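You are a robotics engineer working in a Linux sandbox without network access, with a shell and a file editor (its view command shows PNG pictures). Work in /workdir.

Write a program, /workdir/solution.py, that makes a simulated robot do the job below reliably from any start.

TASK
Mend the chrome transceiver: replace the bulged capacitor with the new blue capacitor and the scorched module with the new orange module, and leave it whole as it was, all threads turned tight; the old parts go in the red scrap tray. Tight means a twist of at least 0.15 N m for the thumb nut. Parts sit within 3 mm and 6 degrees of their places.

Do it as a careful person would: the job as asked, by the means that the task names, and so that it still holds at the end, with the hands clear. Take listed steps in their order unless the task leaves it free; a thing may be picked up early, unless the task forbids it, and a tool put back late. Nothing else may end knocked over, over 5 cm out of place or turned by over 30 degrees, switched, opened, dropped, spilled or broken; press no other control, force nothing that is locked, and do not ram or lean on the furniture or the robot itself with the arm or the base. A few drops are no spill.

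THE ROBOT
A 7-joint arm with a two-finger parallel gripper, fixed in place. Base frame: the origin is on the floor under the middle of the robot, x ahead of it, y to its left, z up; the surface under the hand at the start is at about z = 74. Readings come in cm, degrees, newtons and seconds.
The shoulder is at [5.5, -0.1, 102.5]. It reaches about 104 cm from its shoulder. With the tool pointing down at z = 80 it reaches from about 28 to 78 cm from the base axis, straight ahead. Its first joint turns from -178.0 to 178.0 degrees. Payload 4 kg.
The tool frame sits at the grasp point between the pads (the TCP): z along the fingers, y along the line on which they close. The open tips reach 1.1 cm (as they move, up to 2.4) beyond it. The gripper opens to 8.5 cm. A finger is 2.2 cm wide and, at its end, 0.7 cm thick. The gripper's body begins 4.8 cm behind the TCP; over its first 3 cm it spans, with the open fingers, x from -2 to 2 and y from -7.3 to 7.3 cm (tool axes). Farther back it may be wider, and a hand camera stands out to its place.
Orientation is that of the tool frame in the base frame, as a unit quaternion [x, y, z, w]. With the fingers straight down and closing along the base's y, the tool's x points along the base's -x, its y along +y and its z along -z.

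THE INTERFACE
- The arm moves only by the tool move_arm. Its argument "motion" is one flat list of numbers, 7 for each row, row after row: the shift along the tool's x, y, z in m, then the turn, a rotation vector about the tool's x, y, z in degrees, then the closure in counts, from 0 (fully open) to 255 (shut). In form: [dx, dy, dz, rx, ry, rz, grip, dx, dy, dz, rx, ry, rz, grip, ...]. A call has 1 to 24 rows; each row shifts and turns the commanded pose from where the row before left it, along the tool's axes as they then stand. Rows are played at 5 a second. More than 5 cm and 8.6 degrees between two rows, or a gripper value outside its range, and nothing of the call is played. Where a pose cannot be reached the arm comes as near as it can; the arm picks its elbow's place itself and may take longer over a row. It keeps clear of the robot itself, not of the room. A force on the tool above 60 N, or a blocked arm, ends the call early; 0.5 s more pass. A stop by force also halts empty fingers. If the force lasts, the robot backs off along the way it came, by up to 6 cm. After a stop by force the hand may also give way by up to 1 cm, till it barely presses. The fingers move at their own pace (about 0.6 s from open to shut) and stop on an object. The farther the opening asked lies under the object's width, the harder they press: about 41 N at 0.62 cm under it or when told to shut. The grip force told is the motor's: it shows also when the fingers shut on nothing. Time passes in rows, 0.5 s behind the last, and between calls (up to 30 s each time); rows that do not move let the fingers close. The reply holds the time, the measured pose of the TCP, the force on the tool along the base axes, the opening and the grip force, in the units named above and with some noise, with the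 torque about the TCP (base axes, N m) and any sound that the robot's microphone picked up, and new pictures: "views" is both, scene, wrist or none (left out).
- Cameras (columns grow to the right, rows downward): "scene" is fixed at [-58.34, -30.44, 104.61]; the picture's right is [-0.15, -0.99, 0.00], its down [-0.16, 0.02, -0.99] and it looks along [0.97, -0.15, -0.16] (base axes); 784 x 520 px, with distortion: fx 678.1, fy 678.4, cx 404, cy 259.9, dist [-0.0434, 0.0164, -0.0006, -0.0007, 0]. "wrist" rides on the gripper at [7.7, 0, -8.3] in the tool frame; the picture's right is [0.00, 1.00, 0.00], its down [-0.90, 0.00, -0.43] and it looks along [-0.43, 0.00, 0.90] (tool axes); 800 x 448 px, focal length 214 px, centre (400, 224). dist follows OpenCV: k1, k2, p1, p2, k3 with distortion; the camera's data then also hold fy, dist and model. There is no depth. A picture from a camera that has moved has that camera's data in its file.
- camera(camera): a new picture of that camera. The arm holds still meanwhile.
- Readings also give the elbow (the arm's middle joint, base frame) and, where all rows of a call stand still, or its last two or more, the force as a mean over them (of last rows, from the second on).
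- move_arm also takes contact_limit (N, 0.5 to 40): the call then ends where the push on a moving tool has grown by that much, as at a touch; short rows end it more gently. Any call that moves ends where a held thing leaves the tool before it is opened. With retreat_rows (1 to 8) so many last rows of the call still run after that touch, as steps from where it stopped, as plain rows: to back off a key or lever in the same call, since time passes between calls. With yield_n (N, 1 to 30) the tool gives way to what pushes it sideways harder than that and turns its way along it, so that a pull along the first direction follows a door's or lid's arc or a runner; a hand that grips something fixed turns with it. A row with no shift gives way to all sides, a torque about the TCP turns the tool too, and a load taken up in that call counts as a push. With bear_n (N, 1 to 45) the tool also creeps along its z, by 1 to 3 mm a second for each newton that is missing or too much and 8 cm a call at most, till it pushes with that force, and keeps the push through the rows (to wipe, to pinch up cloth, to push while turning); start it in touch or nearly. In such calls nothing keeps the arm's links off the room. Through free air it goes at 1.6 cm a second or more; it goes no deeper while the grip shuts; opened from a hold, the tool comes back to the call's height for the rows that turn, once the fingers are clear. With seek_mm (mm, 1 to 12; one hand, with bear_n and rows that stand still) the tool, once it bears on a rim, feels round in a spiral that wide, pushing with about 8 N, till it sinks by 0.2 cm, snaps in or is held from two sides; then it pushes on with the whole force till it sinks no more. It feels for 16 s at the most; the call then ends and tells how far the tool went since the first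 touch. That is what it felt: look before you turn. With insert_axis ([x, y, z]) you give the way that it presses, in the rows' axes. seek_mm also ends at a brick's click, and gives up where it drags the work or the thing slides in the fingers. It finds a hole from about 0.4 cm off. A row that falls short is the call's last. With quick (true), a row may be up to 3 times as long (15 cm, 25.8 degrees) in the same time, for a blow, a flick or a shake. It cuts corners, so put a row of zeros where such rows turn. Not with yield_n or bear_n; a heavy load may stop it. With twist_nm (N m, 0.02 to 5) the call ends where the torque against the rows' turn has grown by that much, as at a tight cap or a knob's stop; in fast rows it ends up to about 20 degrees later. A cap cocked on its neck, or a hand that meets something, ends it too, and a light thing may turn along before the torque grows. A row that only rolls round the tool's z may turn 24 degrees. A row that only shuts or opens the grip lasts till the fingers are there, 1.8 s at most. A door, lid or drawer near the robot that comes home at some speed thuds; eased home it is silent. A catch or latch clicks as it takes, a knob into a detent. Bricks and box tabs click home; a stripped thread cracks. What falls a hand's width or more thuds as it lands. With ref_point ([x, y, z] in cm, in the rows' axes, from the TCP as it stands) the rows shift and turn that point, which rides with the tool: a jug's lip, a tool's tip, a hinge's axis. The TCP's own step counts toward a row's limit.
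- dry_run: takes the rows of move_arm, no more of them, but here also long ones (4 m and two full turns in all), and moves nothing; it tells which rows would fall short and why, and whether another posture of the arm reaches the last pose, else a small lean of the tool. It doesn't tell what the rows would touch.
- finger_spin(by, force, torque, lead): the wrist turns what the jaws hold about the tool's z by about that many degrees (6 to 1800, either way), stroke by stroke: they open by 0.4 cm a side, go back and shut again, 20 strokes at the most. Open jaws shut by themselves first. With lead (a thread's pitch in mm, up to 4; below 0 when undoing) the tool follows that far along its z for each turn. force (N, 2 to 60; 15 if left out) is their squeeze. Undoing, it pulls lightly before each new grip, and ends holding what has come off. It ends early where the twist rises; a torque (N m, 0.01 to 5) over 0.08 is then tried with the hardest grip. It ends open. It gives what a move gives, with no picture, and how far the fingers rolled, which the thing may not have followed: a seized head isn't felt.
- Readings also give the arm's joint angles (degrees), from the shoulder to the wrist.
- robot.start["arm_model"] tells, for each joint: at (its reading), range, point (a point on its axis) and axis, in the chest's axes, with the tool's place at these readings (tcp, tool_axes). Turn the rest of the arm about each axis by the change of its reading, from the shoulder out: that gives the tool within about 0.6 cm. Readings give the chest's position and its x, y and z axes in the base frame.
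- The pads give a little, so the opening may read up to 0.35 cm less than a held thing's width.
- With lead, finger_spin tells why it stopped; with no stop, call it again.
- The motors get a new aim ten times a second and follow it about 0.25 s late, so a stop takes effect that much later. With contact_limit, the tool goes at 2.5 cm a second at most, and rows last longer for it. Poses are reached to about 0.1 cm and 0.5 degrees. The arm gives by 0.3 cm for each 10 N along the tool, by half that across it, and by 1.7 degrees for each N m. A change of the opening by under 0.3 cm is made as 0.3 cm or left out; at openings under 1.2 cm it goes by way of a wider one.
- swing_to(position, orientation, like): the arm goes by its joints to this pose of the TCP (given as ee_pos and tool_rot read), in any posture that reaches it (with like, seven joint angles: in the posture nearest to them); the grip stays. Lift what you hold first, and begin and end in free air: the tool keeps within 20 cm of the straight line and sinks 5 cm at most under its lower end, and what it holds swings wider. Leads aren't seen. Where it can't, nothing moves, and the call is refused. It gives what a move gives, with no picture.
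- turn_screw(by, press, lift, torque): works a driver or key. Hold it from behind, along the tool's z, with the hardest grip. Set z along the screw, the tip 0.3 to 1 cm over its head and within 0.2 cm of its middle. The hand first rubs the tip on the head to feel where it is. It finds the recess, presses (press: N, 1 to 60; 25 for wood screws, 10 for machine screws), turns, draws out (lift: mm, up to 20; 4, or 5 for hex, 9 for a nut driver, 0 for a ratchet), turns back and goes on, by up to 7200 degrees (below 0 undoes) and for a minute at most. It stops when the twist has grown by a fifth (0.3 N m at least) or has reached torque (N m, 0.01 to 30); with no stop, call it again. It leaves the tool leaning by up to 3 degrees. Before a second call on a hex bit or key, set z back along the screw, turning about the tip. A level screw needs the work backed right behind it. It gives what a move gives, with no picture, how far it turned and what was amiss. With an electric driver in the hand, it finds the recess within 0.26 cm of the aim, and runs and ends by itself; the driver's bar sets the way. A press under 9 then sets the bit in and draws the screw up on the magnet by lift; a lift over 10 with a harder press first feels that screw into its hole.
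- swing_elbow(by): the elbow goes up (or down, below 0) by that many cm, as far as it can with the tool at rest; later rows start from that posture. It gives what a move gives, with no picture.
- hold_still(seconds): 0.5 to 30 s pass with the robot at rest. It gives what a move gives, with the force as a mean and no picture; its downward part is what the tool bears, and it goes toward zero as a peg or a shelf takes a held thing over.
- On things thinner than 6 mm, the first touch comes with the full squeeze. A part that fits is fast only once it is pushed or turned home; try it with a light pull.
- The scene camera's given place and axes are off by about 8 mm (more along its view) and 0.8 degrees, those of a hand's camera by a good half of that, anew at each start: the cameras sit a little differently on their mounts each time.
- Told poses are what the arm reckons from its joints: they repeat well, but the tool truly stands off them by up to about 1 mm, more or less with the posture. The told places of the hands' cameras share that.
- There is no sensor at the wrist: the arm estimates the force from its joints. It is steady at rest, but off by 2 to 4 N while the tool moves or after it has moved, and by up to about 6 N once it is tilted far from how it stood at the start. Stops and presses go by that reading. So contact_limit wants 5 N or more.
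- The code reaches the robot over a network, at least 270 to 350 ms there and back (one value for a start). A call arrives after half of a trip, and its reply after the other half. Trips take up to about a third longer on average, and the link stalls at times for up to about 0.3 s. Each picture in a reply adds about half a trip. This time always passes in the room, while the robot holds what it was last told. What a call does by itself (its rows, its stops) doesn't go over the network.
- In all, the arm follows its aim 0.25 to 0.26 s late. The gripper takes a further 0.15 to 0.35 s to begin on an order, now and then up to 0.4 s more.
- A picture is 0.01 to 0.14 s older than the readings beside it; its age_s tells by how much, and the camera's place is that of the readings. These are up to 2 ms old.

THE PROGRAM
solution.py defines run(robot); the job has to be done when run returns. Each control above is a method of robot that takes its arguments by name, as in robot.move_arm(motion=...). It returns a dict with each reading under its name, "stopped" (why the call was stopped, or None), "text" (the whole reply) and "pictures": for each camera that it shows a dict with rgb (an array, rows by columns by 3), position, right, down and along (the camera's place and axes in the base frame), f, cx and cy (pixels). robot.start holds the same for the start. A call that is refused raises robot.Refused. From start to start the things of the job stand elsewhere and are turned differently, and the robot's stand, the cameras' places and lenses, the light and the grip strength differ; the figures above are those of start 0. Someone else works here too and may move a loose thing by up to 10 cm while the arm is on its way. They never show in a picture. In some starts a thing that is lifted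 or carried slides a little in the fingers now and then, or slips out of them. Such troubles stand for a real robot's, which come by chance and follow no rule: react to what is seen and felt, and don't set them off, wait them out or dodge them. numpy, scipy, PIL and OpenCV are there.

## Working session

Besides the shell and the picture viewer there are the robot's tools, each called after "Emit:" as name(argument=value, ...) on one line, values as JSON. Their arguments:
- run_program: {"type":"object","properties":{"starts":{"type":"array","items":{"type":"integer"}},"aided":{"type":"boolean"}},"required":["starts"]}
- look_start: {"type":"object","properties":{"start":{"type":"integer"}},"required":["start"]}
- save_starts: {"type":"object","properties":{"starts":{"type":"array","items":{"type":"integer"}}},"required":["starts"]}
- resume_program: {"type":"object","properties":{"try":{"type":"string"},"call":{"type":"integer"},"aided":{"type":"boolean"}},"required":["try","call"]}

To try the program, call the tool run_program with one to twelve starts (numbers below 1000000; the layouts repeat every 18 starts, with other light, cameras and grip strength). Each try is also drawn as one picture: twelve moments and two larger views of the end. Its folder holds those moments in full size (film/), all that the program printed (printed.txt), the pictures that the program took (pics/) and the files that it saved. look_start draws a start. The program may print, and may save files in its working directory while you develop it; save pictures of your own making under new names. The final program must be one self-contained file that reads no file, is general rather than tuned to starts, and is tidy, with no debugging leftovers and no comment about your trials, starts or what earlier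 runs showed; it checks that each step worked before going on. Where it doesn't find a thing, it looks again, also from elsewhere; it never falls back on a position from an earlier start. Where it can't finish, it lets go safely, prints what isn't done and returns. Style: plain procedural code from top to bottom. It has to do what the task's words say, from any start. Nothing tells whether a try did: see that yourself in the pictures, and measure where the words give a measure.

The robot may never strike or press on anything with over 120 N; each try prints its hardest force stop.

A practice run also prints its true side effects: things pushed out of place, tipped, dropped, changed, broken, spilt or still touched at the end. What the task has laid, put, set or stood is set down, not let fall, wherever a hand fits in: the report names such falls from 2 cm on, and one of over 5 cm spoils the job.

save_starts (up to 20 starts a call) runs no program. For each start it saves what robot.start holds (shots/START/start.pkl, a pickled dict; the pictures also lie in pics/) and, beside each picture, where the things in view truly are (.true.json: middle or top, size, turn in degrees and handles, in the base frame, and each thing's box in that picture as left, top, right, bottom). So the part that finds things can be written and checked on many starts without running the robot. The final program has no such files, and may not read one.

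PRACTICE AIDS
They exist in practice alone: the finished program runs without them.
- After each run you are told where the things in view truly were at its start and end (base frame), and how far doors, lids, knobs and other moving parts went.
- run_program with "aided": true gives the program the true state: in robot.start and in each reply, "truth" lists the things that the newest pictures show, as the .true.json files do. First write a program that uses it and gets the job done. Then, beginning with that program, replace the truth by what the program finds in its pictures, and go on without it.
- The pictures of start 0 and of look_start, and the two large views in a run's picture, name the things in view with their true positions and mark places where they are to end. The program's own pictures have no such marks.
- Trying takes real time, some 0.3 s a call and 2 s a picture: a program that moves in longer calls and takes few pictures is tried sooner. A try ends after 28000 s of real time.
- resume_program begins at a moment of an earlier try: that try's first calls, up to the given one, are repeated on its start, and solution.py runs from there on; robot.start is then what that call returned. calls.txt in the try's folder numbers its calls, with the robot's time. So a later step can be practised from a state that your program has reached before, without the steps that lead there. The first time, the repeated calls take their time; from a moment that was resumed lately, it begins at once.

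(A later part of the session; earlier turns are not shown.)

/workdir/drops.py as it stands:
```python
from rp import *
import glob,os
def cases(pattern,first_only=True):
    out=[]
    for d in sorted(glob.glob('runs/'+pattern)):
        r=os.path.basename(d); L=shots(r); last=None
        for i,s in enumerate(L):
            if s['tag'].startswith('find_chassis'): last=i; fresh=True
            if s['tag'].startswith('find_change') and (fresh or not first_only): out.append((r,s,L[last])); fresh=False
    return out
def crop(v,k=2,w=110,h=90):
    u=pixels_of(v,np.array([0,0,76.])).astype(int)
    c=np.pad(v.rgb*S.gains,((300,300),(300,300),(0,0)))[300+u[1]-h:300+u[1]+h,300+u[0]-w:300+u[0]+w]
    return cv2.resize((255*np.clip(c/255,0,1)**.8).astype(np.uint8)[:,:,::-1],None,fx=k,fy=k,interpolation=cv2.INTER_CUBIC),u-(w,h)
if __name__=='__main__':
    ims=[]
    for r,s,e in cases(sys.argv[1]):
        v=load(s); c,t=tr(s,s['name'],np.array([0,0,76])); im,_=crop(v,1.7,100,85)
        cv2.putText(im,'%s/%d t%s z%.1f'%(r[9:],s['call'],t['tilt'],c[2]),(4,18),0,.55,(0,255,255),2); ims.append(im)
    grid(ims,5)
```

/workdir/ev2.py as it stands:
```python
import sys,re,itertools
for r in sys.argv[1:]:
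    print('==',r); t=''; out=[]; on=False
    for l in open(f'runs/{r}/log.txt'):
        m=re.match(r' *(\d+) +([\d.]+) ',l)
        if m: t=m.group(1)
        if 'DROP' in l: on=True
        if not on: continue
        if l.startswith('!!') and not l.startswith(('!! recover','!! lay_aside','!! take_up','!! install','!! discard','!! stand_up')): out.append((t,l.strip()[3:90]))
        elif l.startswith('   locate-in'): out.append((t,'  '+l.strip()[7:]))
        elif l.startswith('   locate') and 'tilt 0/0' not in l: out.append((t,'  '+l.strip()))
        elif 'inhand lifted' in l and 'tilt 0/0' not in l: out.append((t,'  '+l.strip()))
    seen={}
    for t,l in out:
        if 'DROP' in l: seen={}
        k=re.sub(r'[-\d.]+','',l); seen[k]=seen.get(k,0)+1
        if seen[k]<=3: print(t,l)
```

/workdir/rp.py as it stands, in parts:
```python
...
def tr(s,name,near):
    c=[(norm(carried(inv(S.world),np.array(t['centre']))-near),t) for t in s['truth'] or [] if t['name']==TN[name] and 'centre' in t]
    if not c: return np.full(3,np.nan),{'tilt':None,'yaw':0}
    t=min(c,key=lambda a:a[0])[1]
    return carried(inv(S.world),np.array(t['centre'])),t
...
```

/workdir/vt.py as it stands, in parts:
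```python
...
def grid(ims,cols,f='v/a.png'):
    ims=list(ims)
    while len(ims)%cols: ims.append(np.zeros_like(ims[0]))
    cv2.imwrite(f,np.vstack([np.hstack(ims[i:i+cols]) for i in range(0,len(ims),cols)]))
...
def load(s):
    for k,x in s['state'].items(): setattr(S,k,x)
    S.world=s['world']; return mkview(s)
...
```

Emit:
run_program(starts=[0,1,2,4,5,6,12,13,15,17], aided=true)

```text
start 0: the program ran to its end; ended at 1699 s after 416 calls; force stops 0; side effects: none; picture: runs/054_start0/film.png
truly, at the start (base frame, cm): chrome cover middle [35.9, -43.0, 81.0], turned -135.0 degrees; blue capacitor middle [13.0, -44.6, 74.9], turned 133.0 degrees; orange module middle [26.3, -52.7, 75.2], turned 77.0 degrees; thumb nut middle [42.1, -36.8, 81.4], turned -135.0 degrees; thumb nut middle [29.7, -49.2, 81.4], turned -135.0 degrees; red scrap tray top [18.7, -59.4, 74.4], turned 58.0 degrees; red scrap tray middle [18.7, -59.4, 75.1], turned 58.0 degrees; transceiver chassis middle [35.5, -42.5, 77.7], turned -135.0 degrees; short bubble sheet middle [6.9, -68.4, 74.2], its own corners [[3.4, -55.0, 74.2], [-6.5, -64.9, 74.2], [10.4, -81.9, 74.2], [20.3, -72.0, 74.2]], 100% lying open
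truly, at the end (base frame, cm): loudspeaker middle [40.8, -37.8, 77.2], turned 77.0 degrees; chrome cover middle [54.5, -24.7, 76.2], turned -135.0 degrees; blue capacitor middle [13.0, -44.6, 74.9], turned 133.0 degrees; orange module middle [26.3, -52.7, 75.2], turned 77.0 degrees; screening can middle [25.4, -32.3, 75.5], turned -135.0 degrees; thumb nut middle [25.2, -65.0, 75.2], turned -89.0 degrees; thumb nut middle [28.7, -59.9, 75.2], turned 74.0 degrees; bulged capacitor middle [39.0, -40.8, 76.3], turned -132.0 degrees; scorched module middle [33.6, -46.8, 76.2], turned -132.0 degrees; red scrap tray top [18.7, -59.4, 74.4], turned 58.0 degrees; transceiver chassis middle [34.9, -42.6, 77.7], turned -132.0 degrees; transceiver leaflet middle [56.5, -59.1, 87.3], turned -152.0 degrees; red scrap tray middle [18.7, -59.4, 75.1], turned 58.0 degrees
FAILED speaker
sim 1698.8 real 2548 cpu 383

start 1: the program ran to its end; ended at 1575 s after 362 calls; force stops 0; side effects: none; picture: runs/054_start1/film.png
truly, at the start (base frame, cm): chrome cover middle [43.0, -35.9, 81.0], turned -135.0 degrees; blue capacitor middle [31.4, -25.6, 74.9], turned -136.0 degrees; orange module middle [13.5, -47.5, 75.2], turned 123.0 degrees; thumb nut middle [49.2, -29.7, 81.4], turned -135.0 degrees; thumb nut middle [36.8, -42.1, 81.4], turned -135.0 degrees; red scrap tray top [30.6, -49.9, 74.4], turned -148.0 degrees; red scrap tray middle [30.6, -49.9, 75.1], turned -148.0 degrees; short bubble sheet middle [14.0, -61.4, 74.2], its own corners [[10.5, -47.9, 74.2], [0.6, -57.8, 74.2], [17.5, -74.8, 74.2], [27.4, -64.9, 74.2]], 100% lying open
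truly, at the end (base frame, cm): loudspeaker middle [50.0, -32.0, 77.2], turned 154.0 degrees; chrome cover middle [61.5, -17.6, 76.2], turned -135.0 degrees; blue capacitor middle [31.4, -25.6, 74.9], turned -136.0 degrees; orange module middle [13.5, -47.5, 75.2], turned 123.0 degrees; screening can middle [26.8, -30.9, 75.5], turned -135.0 degrees; thumb nut middle [29.6, -60.6, 75.2], turned -125.0 degrees; thumb nut middle [21.2, -53.7, 75.2], turned -75.0 degrees; bulged capacitor middle [46.7, -33.9, 76.3], turned -135.0 degrees; scorched module middle [41.0, -39.6, 76.2], turned -135.0 degrees; red scrap tray top [30.6, -49.9, 74.4], turned -148.0 degrees; transceiver chassis middle [42.5, -35.5, 77.7], turned -135.0 degrees; red scrap tray middle [30.6, -49.9, 75.1], turned -148.0 degrees; transceiver leaflet middle [63.0, -49.5, 87.3], turned -139.0 degrees; short bubble sheet middle [14.0, -61.4, 74.2], its own corners [[10.5, -47.9, 74.2], [0.6, -57.8, 74.2], [17.5, -74.8, 74.2], [27.4, -64.9, 74.2]], 100% lying open
FAILED speaker
sim 1574.7 real 2825 cpu 607

start 2: the program ran to its end; ended at 1454 s after 358 calls; force stops 0; side effects: none; picture: runs/054_start2/film.png
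truly, at the start (base frame, cm): chrome cover middle [43.0, -50.1, 81.0], turned -135.0 degrees; blue capacitor middle [25.1, -61.0, 74.9], turned -43.0 degrees; orange module middle [27.8, -45.1, 75.2], turned 149.0 degrees; thumb nut middle [49.2, -43.9, 81.4], turned -135.0 degrees; thumb nut middle [36.8, -56.3, 81.4], turned -135.0 degrees; red scrap tray top [31.0, -68.5, 74.4], turned -135.0 degrees; transceiver chassis middle [42.5, -49.6, 77.7], turned -135.0 degrees; red scrap tray middle [31.0, -68.5, 75.1], turned -135.0 degrees
truly, at the end (base frame, cm): loudspeaker middle [47.5, -42.3, 76.9], turned -160.0 degrees; chrome cover middle [65.0, -35.3, 76.2], turned -135.0 degrees; blue capacitor middle [25.1, -61.0, 74.9], turned -43.0 degrees; orange module middle [27.8, -45.1, 75.2], turned 149.0 degrees; screening can middle [32.4, -39.4, 75.5], turned -135.0 degrees; thumb nut middle [19.0, -51.5, 75.2], turned 44.0 degrees; thumb nut middle [20.4, -67.1, 75.2], turned 3.0 degrees; bulged capacitor middle [47.9, -47.4, 76.3], turned -134.0 degrees; scorched module middle [41.9, -52.6, 76.2], turned -139.0 degrees; red scrap tray top [31.0, -68.5, 74.4], turned -135.0 degrees; transceiver chassis middle [43.7, -48.5, 77.7], turned -139.0 degrees; transceiver leaflet middle [67.9, -65.1, 87.3], turned -138.0 degrees; red scrap tray middle [31.0, -68.5, 75.1], turned -135.0 degrees
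FAILED speaker
sim 1454.3 real 2047 cpu 214

start 4: the program ran to its end; ended at 1583 s after 468 calls; force stops 0; side effects: none; picture: runs/054_start4/film.png
truly, at the start (base frame, cm): chrome cover middle [43.0, 50.1, 81.0], turned -45.0 degrees; blue capacitor middle [43.6, 28.6, 74.9], turned 81.0 degrees; orange module middle [59.0, 24.6, 75.2], turned 86.0 degrees; thumb nut middle [36.8, 56.3, 81.4], turned -45.0 degrees; thumb nut middle [49.2, 43.8, 81.4], turned -45.0 degrees; red scrap tray top [61.4, 38.0, 74.4], turned -45.0 degrees; short bubble sheet middle [68.4, 21.1, 74.2], its own corners [[55.0, 17.5, 74.2], [64.9, 7.6, 74.2], [81.9, 24.6, 74.2], [72.0, 34.5, 74.2]], 100% lying open; red scrap tray middle [61.4, 38.0, 75.1], turned -45.0 degrees
truly, at the end (base frame, cm): loudspeaker middle [41.1, 53.7, 78.6], turned -45.0 degrees; chrome cover middle [22.5, 66.4, 76.2], turned -45.0 degrees; blue capacitor middle [43.6, 28.6, 74.9], turned 81.0 degrees; orange module middle [59.0, 24.6, 75.2], turned 86.0 degrees; screening can middle [46.6, 48.1, 76.5], turned 135.0 degrees; thumb nut middle [62.1, 28.1, 75.2], turned -16.0 degrees; thumb nut middle [37.5, 34.5, 75.2], turned 104.0 degrees; bulged capacitor middle [41.0, 53.7, 76.3], turned -45.0 degrees; red scrap tray top [61.4, 38.0, 74.4], turned -45.0 degrees; transceiver chassis middle [42.5, 49.6, 77.7], turned -45.0 degrees; red scrap tray middle [61.4, 38.0, 75.1], turned -45.0 degrees; transceiver leaflet middle [54.8, 76.0, 87.3], turned -33.0 degrees; short bubble sheet middle [68.4, 21.1, 74.2], its own corners [[55.0, 17.5, 74.2], [64.9, 7.6, 74.2], [81.9, 24.6, 74.2], [72.0, 34.5, 74.2]], 100% lying open
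sim 1582.4 real 2135 cpu 167

start 5: the program ran to its end; ended at 1546 s after 470 calls; force stops 0; side effects: none; picture: runs/054_start5/film.png
truly, at the start (base frame, cm): chrome cover middle [46.5, -53.6, 81.0], turned -135.0 degrees; blue capacitor middle [19.0, -59.5, 74.9], turned 116.0 degrees; orange module middle [35.5, -43.0, 75.2], turned -126.0 degrees; thumb nut middle [52.7, -47.4, 81.4], turned -135.0 degrees; thumb nut middle [40.3, -59.8, 81.4], turned -135.0 degrees; red scrap tray top [33.4, -67.7, 74.4], turned -170.0 degrees; transceiver chassis middle [46.1, -53.1, 77.7], turned -135.0 degrees; red scrap tray middle [33.4, -67.7, 75.1], turned -170.0 degrees
truly, at the end (base frame, cm): loudspeaker middle [50.2, -51.6, 78.6], turned 45.0 degrees; chrome cover middle [64.9, -35.2, 76.2], turned -135.0 degrees; blue capacitor middle [19.0, -59.5, 74.9], turned 116.0 degrees; orange module middle [35.5, -43.0, 75.2], turned -126.0 degrees; screening can middle [44.5, -57.3, 76.7], turned -136.0 degrees; thumb nut middle [26.1, -51.6, 75.2], turned -66.0 degrees; thumb nut middle [59.0, -19.7, 75.2], turned -47.0 degrees; bulged capacitor middle [50.2, -51.6, 76.3], turned -135.0 degrees; red scrap tray top [33.4, -67.7, 74.4], turned -170.0 degrees; transceiver chassis middle [46.1, -53.1, 77.7], turned -135.0 degrees; red scrap tray middle [33.4, -67.7, 75.1], turned -170.0 degrees; transceiver leaflet middle [62.7, -80.9, 87.3], turned -140.0 degrees; short bubble sheet middle [17.5, -79.1, 74.2], its own corners [[14.0, -65.6, 74.2], [4.1, -75.5, 74.2], [21.1, -92.5, 74.2], [31.0, -82.6, 74.2]], 100% lying open
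sim 1544.7 real 2035 cpu 109

start 6: the program ran to its end; ended at 1676 s after 470 calls; force stops 0; side effects: none; picture: runs/054_start6/film.png
truly, at the start (base frame, cm): chrome cover middle [43.0, -43.0, 81.0], turned -135.0 degrees; blue capacitor middle [21.0, -51.6, 75.4], turned 123.0 degrees; orange module middle [25.1, -44.1, 75.2], turned -66.0 degrees; thumb nut middle [49.2, -36.8, 81.4], turned -135.0 degrees; thumb nut middle [36.8, -49.2, 81.4], turned -135.0 degrees; red scrap tray top [31.3, -59.1, 74.4], turned -136.0 degrees; red scrap tray middle [31.3, -59.1, 75.1], turned -136.0 degrees; short bubble sheet middle [14.0, -68.4, 74.2], its own corners [[10.5, -55.0, 74.2], [0.6, -64.9, 74.2], [17.5, -81.9, 74.2], [27.4, -72.0, 74.2]], 100% lying open; transceiver chassis middle [42.5, -42.5, 77.7], turned -135.0 degrees
truly, at the end (base frame, cm): loudspeaker middle [46.7, -41.1, 78.6], turned -135.0 degrees; chrome cover middle [61.5, -24.6, 76.2], turned -135.0 degrees; blue capacitor middle [21.0, -51.6, 75.4], turned 123.0 degrees; orange module middle [25.1, -44.1, 75.2], turned -66.0 degrees; screening can middle [43.8, -22.5, 76.1], turned 132.0 degrees; thumb nut middle [27.4, -37.3, 75.2], turned -107.0 degrees; thumb nut middle [20.3, -59.8, 75.2], turned 22.0 degrees; bulged capacitor middle [46.6, -41.0, 76.3], turned -137.0 degrees; scorched module middle [41.0, -46.6, 76.2], turned -135.0 degrees; red scrap tray top [31.3, -59.1, 74.4], turned -136.0 degrees; transceiver chassis middle [42.5, -42.5, 77.7], turned -135.0 degrees
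sim 1672.5 real 2375 cpu 274

start 12: the program ran to its end; ended at 1761 s after 470 calls; force stops 0; side effects: none; picture: runs/054_start12/film.png
truly, at the start (base frame, cm): chrome cover middle [43.0, -50.1, 81.0], turned -135.0 degrees; blue capacitor middle [55.8, -39.5, 74.9], turned -115.0 degrees; orange module middle [21.4, -50.4, 75.2], turned 123.0 degrees; thumb nut middle [49.2, -43.9, 81.4], turned -135.0 degrees; thumb nut middle [36.8, -56.3, 81.4], turned -135.0 degrees; red scrap tray top [31.0, -65.1, 74.4], turned 26.0 degrees; short bubble sheet middle [14.0, -75.5, 74.2], its own corners [[10.5, -62.1, 74.2], [0.6, -72.0, 74.2], [17.5, -89.0, 74.2], [27.4, -79.1, 74.2]], 100% lying open; red scrap tray middle [31.0, -65.1, 75.1], turned 26.0 degrees
truly, at the end (base frame, cm): loudspeaker middle [50.7, -46.8, 77.3], turned -65.0 degrees; chrome cover middle [64.2, -30.5, 76.2], turned 135.0 degrees; blue capacitor middle [55.8, -39.5, 74.9], turned -115.0 degrees; orange module middle [21.4, -50.4, 75.2], turned 123.0 degrees; screening can middle [28.9, -43.0, 75.5], turned -135.0 degrees; thumb nut middle [20.4, -67.2, 75.2], turned -47.0 degrees; thumb nut middle [51.5, -34.7, 75.2], turned -85.0 degrees; bulged capacitor middle [46.7, -48.1, 76.5], turned -146.0 degrees; scorched module middle [41.0, -53.7, 76.2], turned -135.0 degrees; red scrap tray top [31.0, -65.1, 74.4], turned 26.0 degrees; transceiver chassis middle [42.5, -49.6, 77.7], turned -135.0 degrees; red scrap tray middle [31.0, -65.1, 75.1], turned 26.0 degrees; transceiver leaflet middle [54.8, -76.1, 87.3], turned -133.0 degrees
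sim 1759.8 real 2622 cpu 332

start 13: the program ran to its end; ended at 1755 s after 470 calls; force stops 0; side effects: none; picture: runs/054_start13/film.png
truly, at the start (base frame, cm): chrome cover middle [35.9, -43.0, 81.0], turned -135.0 degrees; blue capacitor middle [10.0, -57.6, 74.9], turned 8.0 degrees; orange module middle [6.8, -50.4, 75.2], turned -122.0 degrees; thumb nut middle [42.1, -36.8, 81.4], turned -135.0 degrees; thumb nut middle [29.7, -49.2, 81.4], turned -135.0 degrees; red scrap tray top [23.9, -61.4, 74.4], turned -135.0 degrees; short bubble sheet middle [6.9, -68.4, 74.2], its own corners [[3.4, -55.0, 74.2], [-6.5, -64.9, 74.2], [10.5, -81.9, 74.2], [20.4, -72.0, 74.2]], 100% lying open
truly, at the end (base frame, cm): loudspeaker middle [-3.6, -58.4, 75.0], turned 45.0 degrees; chrome cover middle [54.4, -24.7, 76.2], turned -135.0 degrees; blue capacitor middle [10.0, -57.6, 74.9], turned 8.0 degrees; orange module middle [6.8, -50.4, 75.2], turned -122.0 degrees; screening can middle [25.3, -32.3, 75.5], turned -135.0 degrees; thumb nut middle [20.4, -37.4, 75.2], turned -105.0 degrees; thumb nut middle [19.6, -54.9, 75.2], turned 45.0 degrees; bulged capacitor middle [39.6, -41.0, 76.3], turned -135.0 degrees; scorched module middle [33.9, -46.7, 76.2], turned -135.0 degrees; red scrap tray top [23.9, -61.4, 74.4], turned -135.0 degrees; transceiver chassis middle [35.5, -42.5, 77.7], turned -135.0 degrees; red scrap tray middle [23.9, -61.4, 75.1], turned -135.0 degrees; transceiver leaflet middle [47.1, -68.6, 87.3], turned -126.0 degrees
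sim 1752.9 real 2809 cpu 523

start 15: the program ran to its end; ended at 1430 s after 430 calls; force stops 0; side effects: none; picture: runs/054_start15/film.png
truly, at the start (base frame, cm): chrome cover middle [50.1, -50.1, 81.0], turned -135.0 degrees; blue capacitor middle [18.7, -59.2, 74.9], turned -77.0 degrees; orange module middle [40.0, -40.6, 75.2], turned 61.0 degrees; thumb nut middle [56.3, -43.9, 81.4], turned -135.0 degrees; thumb nut middle [43.8, -56.3, 81.4], turned -135.0 degrees; red scrap tray top [40.5, -66.8, 74.4], turned 123.0 degrees
truly, at the end (base frame, cm): loudspeaker middle [12.8, -63.4, 76.4], turned -33.0 degrees; chrome cover middle [67.8, -29.6, 76.2], turned -135.0 degrees; blue capacitor middle [18.7, -59.2, 74.9], turned -77.0 degrees; orange module middle [40.0, -40.6, 75.2], turned 61.0 degrees; screening can middle [44.5, -34.5, 75.5], turned -135.0 degrees; thumb nut middle [48.6, -28.8, 75.2], turned -8.0 degrees; thumb nut middle [26.7, -66.3, 75.2], turned -54.0 degrees; bulged capacitor middle [53.7, -48.1, 76.3], turned -135.0 degrees; scorched module middle [48.1, -53.7, 76.2], turned -135.0 degrees; red scrap tray top [40.5, -66.8, 74.4], turned 123.0 degrees; transceiver chassis middle [49.6, -49.6, 77.7], turned -135.0 degrees; transceiver leaflet middle [75.5, -58.5, 87.3], turned -145.0 degrees; red scrap tray middle [40.5, -66.8, 75.1], turned 123.0 degrees
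FAILED speaker
sim 1430.2 real 2050 cpu 191

start 17: the program ran to its end; ended at 1695 s after 471 calls; force stops 0; side effects: none; picture: runs/054_start17/film.png
truly, at the start (base frame, cm): chrome cover middle [35.9, -43.0, 81.0], turned -135.0 degrees; blue capacitor middle [8.8, -48.4, 74.9], turned -106.0 degrees; orange module middle [14.7, -39.4, 75.2], turned -67.0 degrees; thumb nut middle [42.1, -36.8, 81.4], turned -135.0 degrees; thumb nut middle [29.7, -49.2, 81.4], turned -135.0 degrees; red scrap tray top [21.6, -57.9, 74.4], turned -115.0 degrees; transceiver chassis middle [35.5, -42.5, 77.7], turned -135.0 degrees; transceiver leaflet middle [61.9, -49.2, 87.3], turned -127.0 degrees; red scrap tray middle [21.6, -57.9, 75.1], turned -115.0 degrees
truly, at the end (base frame, cm): loudspeaker middle [-5.3, -60.1, 75.0], turned -141.0 degrees; chrome cover middle [53.6, -23.9, 76.2], turned -135.0 degrees; blue capacitor middle [8.8, -48.4, 74.9], turned -106.0 degrees; orange module middle [14.7, -39.4, 75.2], turned -67.0 degrees; screening can middle [33.1, -24.6, 75.5], turned -135.0 degrees; thumb nut middle [11.0, -59.2, 75.2], turned -45.0 degrees; thumb nut middle [29.4, -60.7, 75.2], turned 74.0 degrees; short bubble sheet middle [6.9, -68.5, 74.2], its own corners [[3.4, -55.0, 74.2], [-6.5, -64.9, 74.2], [10.4, -81.9, 74.2], [20.3, -72.0, 74.2]], 100% lying open; red scrap tray middle [21.6, -57.9, 75.1], turned -115.0 degrees
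sim 1694.4 real 2605 cpu 362
```

```bash
cd /workdir; for r in 0 1 2 4 5 6 12 13 15 17; do echo "$r: $(grep -h 'DROP\|RESULT' runs/054_start$r/log.txt | awk '{print $2=="DROP"?"D":$4}' | tr '\n' ' ')"; done; python ev2.py 054_start0 054_start1 054_start2 054_start12 054_start15 | cut -c1-130 | grep -v "inhand\|RESULT speaker aside"
```

```text
0: D aside ok D FAILED 
1: D aside ok D aside ok D FAILED 
2: D aside ok D FAILED 
4: D aside ok D aside ok D aside ok D aside ok 
5: D aside ok D aside ok D aside ok D 
6: D aside ok D aside ok D aside ok D aside 
12: D aside ok D aside ok D 
13: D aside ok D aside ok D aside 
15: D FAILED 
17: D aside ok D aside ok D 
== 054_start0
149 DROP speaker -3.24 0.64 87.85 yaw -86.4
155   in speaker 1.17 -2.23 75.00 yaw 132.9 err 0.03 0.06 -0.35 dyaw 0.8 tilt 171/0
172   locate speaker -13.02 -14.52 75.70 yaw 166.6 moved 0.5 err 0.11 0.10 0.05 dyaw -0.6 tilt 180/180
178   locate speaker -13.04 -14.52 75.70 yaw 166.5 moved 0.0 err 0.08 0.10 0.05 dyaw -0.6 tilt 180/180
197   locate speaker 26.04 -15.99 75.70 yaw 166.5 moved 0.0 no truth
234 RESULT speaker ok
244 DROP speaker -4.56 0.30 85.04 yaw -95.7
250   in speaker -6.37 1.09 77.20 yaw -72.0 err -0.11 0.02 -0.00 dyaw 0.9 tilt 90/90
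258 seize the speaker had to be drawn into the open
261   in speaker -5.66 -0.05 77.20 yaw -72.0 err 0.04 -0.13 -0.00 dyaw -0.1 tilt 90/90
270 seize the speaker is caught
273   in speaker -6.37 -0.05 77.20 yaw -60.0 err 0.03 -0.08 -0.00 dyaw -0.1 tilt 90/90
282 seize the speaker is caught
322 seize the speaker is caught
333 seize the speaker had to be drawn into the open
355 seize the speaker had to be drawn into the open
415 seize the fingers came down on something
415 RESULT speaker FAILED
== 054_start1
149 DROP speaker -4.46 0.29 86.17 yaw -85.0
155   in speaker -5.08 0.41 77.20 yaw -86.9 err -0.02 0.12 0.10 dyaw 0.1 tilt 53/90
172   locate speaker -25.36 -12.62 76.20 yaw -71.1 moved 1.2 err -0.17 -0.00 -0.10 dyaw 1.0 tilt 90/90
178   locate speaker -25.37 -12.61 76.20 yaw -71.1 moved 0.0 err -0.18 0.02 -0.10 dyaw 0.9 tilt 90/90
219 RESULT speaker ok
229 DROP speaker -4.46 -0.44 89.00 yaw -97.2
234   in speaker -6.47 0.30 77.20 yaw -79.2 err -0.54 -0.10 -0.00 dyaw 0.9 tilt 90/90
242 seize the speaker had to be drawn into the open
245   in speaker -5.09 -0.30 77.20 yaw -81.1 err -0.16 -0.11 -0.00 dyaw -1.1 tilt 90/90
253 seize the speaker had to be drawn into the open
256   in speaker -5.09 -1.58 77.20 yaw -78.1 err -0.23 -0.09 -0.00 dyaw 1.9 tilt 90/90
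273   locate speaker -9.73 -15.19 76.20 yaw 116.9 moved 0.2 err -0.09 0.08 -0.00 dyaw -0.1 tilt 90/90
279   locate speaker -9.73 -15.19 76.20 yaw 116.9 moved 0.0 err -0.09 0.08 -0.00 dyaw -0.0 tilt 90/90
319 RESULT speaker ok
329 DROP speaker -4.72 1.95 88.00 yaw -90.4
335   in speaker -7.23 2.54 77.20 yaw -72.0 err -0.43 0.20 -0.00 dyaw -1.0 tilt 90/90
335 seize the hand has no room to take the speaker
338   in speaker -7.23 2.54 77.20 yaw -72.0 err -0.43 0.20 -0.00 dyaw -1.0 tilt 90/90
338 seize the hand has no room to take the speaker
341   in speaker -7.23 2.54 77.20 yaw -72.0 err -0.43 0.20 -0.00 dyaw -1.0 tilt 90/90
341 seize the hand has no room to take the speaker
362 RESULT speaker FAILED
== 054_start2
147 DROP speaker -3.11 1.28 85.92 yaw -93.4
153   in speaker -0.16 0.32 76.70 yaw 104.4 err 0.06 0.09 -0.35 dyaw 0.3 tilt 171/180
171   locate speaker -18.00 -11.04 75.70 yaw 13.0 moved 0.0 err 0.03 0.05 0.05 dyaw -0.0 tilt 180/180
177   locate speaker -18.00 -11.06 75.70 yaw 13.1 moved 0.0 err 0.03 0.04 0.05 dyaw 0.0 tilt 180/180
217 RESULT speaker ok
227 DROP speaker -7.44 -1.60 88.78 yaw -97.6
232   in speaker -4.12 -1.43 77.20 yaw -117.0 err 1.85 1.42 0.10 dyaw -0.0 tilt 140/90
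238 seize the fingers did not get the speaker
242   in speaker -6.83 -2.83 76.70 yaw 60.0 err 0.24 0.13 -1.15 dyaw -11.0 tilt 150/180
251 seize the speaker had to be drawn into the open
254   in speaker -6.83 -2.98 76.70 yaw 60.0 err 0.24 -0.02 -1.05 dyaw -10.0 tilt 154/180
261 seize the speaker slipped out of the fingers
293 seize the speaker had to be drawn into the open
303 seize the speaker slipped out of the fingers
313 seize the fingers did not get the speaker
323 seize the fingers did not get the speaker
357 RESULT speaker FAILED
== 054_start12
152 DROP speaker -4.09 1.10 85.31 yaw -90.3
158   in speaker -0.85 1.06 77.20 yaw 82.7 err 0.35 -0.08 -0.00 dyaw 44.6 tilt 90/90
175   locate speaker -13.67 -14.84 76.20 yaw 82.6 moved 0.2 err 0.23 0.02 -0.00 dyaw -0.4 tilt 90/90
181   locate speaker -13.67 -14.83 76.20 yaw 82.6 moved 0.0 err 0.23 0.03 -0.00 dyaw -0.5 tilt 90/90
218 RESULT speaker ok
228 DROP speaker -2.61 -0.45 88.95 yaw -84.5
233   in speaker -0.94 -1.35 75.00 yaw 132.6 err 0.19 -0.04 -1.15 dyaw 0.5 tilt 157/0
242 seize the speaker had to be drawn into the open
245   in speaker -0.50 -1.22 75.00 yaw 125.0 err 0.20 -0.05 -1.15 dyaw -0.0 tilt 157/0
254 seize the speaker had to be drawn into the open
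257   in speaker -0.50 -1.33 76.70 yaw 127.2 err 0.20 -0.02 -0.55 dyaw 1.1 tilt 171/180
263 seize the speaker slipped out of the fingers
304   locate speaker 24.24 -16.01 75.70 yaw -29.0 moved 0.2 err 0.18 -0.02 0.05 dyaw -0.1 tilt 180/180
310   locate speaker 24.25 -16.01 75.70 yaw -29.0 moved 0.0 err 0.19 -0.02 0.05 dyaw -0.1 tilt 180/180
348 RESULT speaker ok
358 DROP speaker -4.86 1.87 86.33 yaw -94.2
364   in speaker -5.14 0.95 77.20 yaw -93.1 err 0.38 -0.10 0.10 dyaw 0.8 tilt 51/90
370 seize the fingers did not get the speaker
374   in speaker -5.81 0.84 76.70 yaw 95.9 err 0.62 -0.18 -1.15 dyaw 2.8 tilt 45/180
383 seize the speaker is caught
386   in speaker -6.55 3.07 77.20 yaw -57.1 err 0.08 0.10 -0.00 dyaw 0.8 tilt 90/90
392 seize the fingers came down on something
422 seize the fingers did not get the speaker
434 seize the speaker had to be drawn into the open
446 seize the speaker is caught
457 seize the speaker had to be drawn into the open
== 054_start15
147 DROP speaker -3.09 0.28 89.00 yaw -82.7
152   in speaker -1.63 2.02 76.70 yaw 101.9 err -0.43 0.04 -0.95 dyaw 1.8 tilt 35/180
429 RESULT speaker FAILED
```

```bash
cd /workdir; cat > t43.py <<'EOF'
from drops import *
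ims=[]
for r,s,e in cases('054_*'):
    if s['name']!='speaker': continue
    v=load(s); c,t=tr(s,s['name'],np.array([0,0,76])); im,_=crop(v,1.45,112,85)
    cv2.putText(im,'%s/%d t%s z%.1f'%(r[9:],s['call'],t['tilt'],c[2]),(4,18),0,.55,(0,255,255),2); ims.append(im)
grid(ims,5)
EOF
python t43.py
```

```text
(no output)
```

View /workdir/v/a.png

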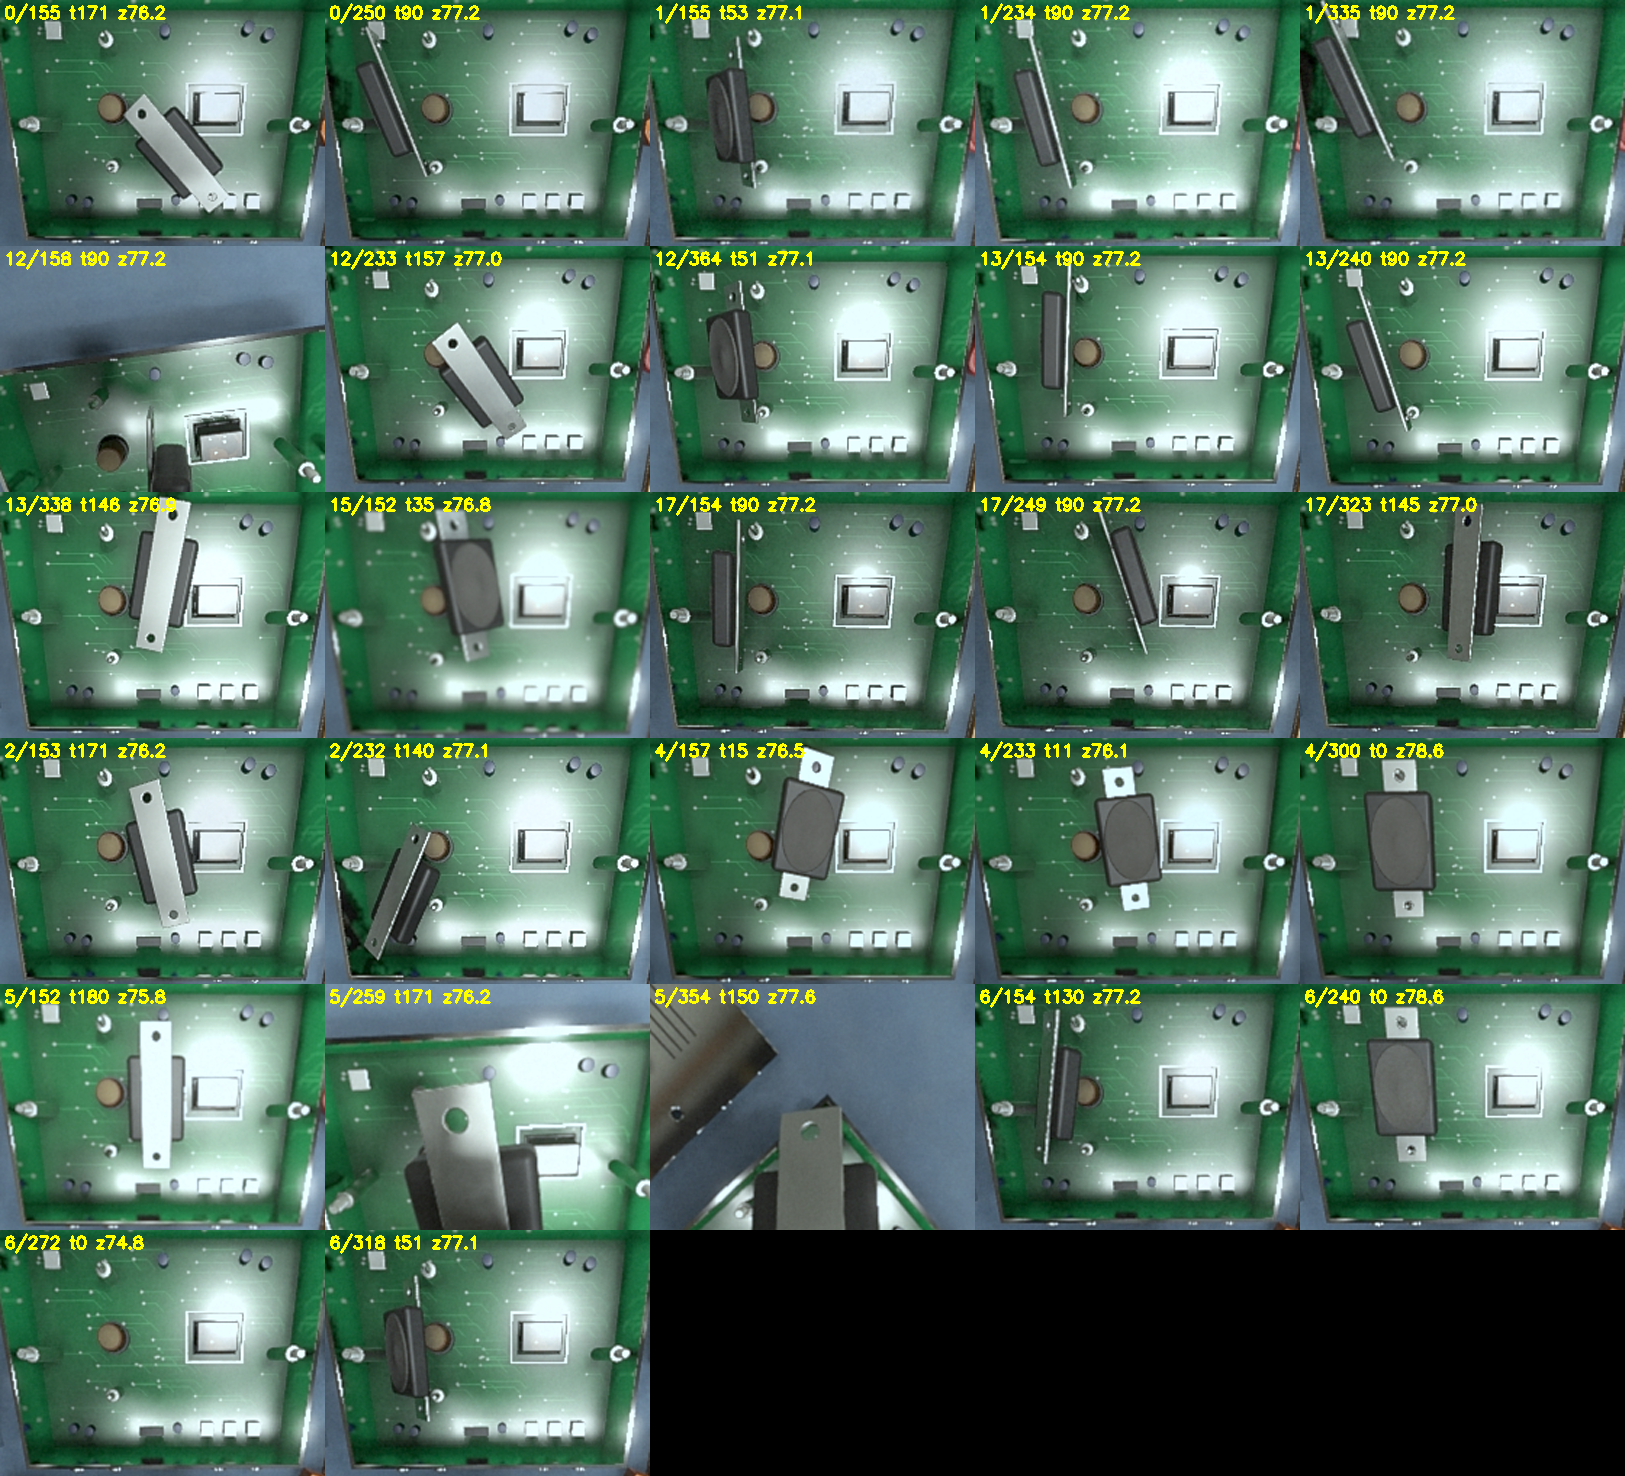

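```bash
cd /workdir && ls && cat build.sh && wc -l src/* && cat seg.sh && ls tries 2>/dev/null | tail -30
```

```text
b0.py
b1.py
b2.py
b3.py
build.sh
dev.py
drops.py
ds.py
ev.py
ev2.py
exp.py
fin.py
fin2.py
final_044.py
final_047.py
final_050.py
ins.py
lg.sh
lib.py
log.txt
mont.py
pics
plantest.py
rp.py
runs
sc.py
seg.sh
shots
solution.py
src
src_017
src_025
src_027
src_029
src_036
src_040
src_043
src_044
src_047
src_050
start0
sub.py
t1.py
t10.py
t11.py
t12.py
t13.py
t14.py
t15.py
t16.py
t17.py
t18.py
t19.py
t2.py
t20.py
t20b.py
t21.py
t22.py
t23.py
t24.py
t25.py
t26.py
t27.py
t28.py
t29.py
t3.py
t30.py
t31.py
t32.py
t33.py
t34.py
t35.py
t36.py
t37.py
t38.py
t39.py
t4.py
t40.py
t41.py
t42.py
t43.py
t5.py
t6.py
t7.py
t8.py
t9.py
v
vt.py
y_dev_old.py
#!/bin/bash
cd /workdir/src
if [ "$1" = final ]; then cat a_head.py b_arm.py c_see.py c_find.py d_plan.py e_job.py > ../solution.py
else (cat a_head.py b_arm.py c_see.py c_find.py d_plan.py e_job.py; echo; cat y_dev.py z_tail.py) > ../solution.py; fi
python -m pyflakes ../solution.py 2>/dev/null | grep -v redefinition; python -c "compile(open('../solution.py').read(),'s','exec')"
  174 src/a_head.py
  172 src/b_arm.py
  337 src/c_find.py
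  324 src/c_see.py
  246 src/d_plan.py
  383 src/e_job.py
  169 src/y_dev.py
   37 src/z_tail.py
 1842 total
seg () 
{ 
    awk -v a=$2 -v b=$3 '/^ *[0-9]+ +[0-9.]+ /{n=$1} n>=a&&n<=b' runs/$1/log.txt | grep -v "^      " | sed "s/ q3=[-0-9]*//; s/{'views': 'wrist'}/pic/; s/contact_limit/cl/" | cut -c1-${4:-170}
}
```

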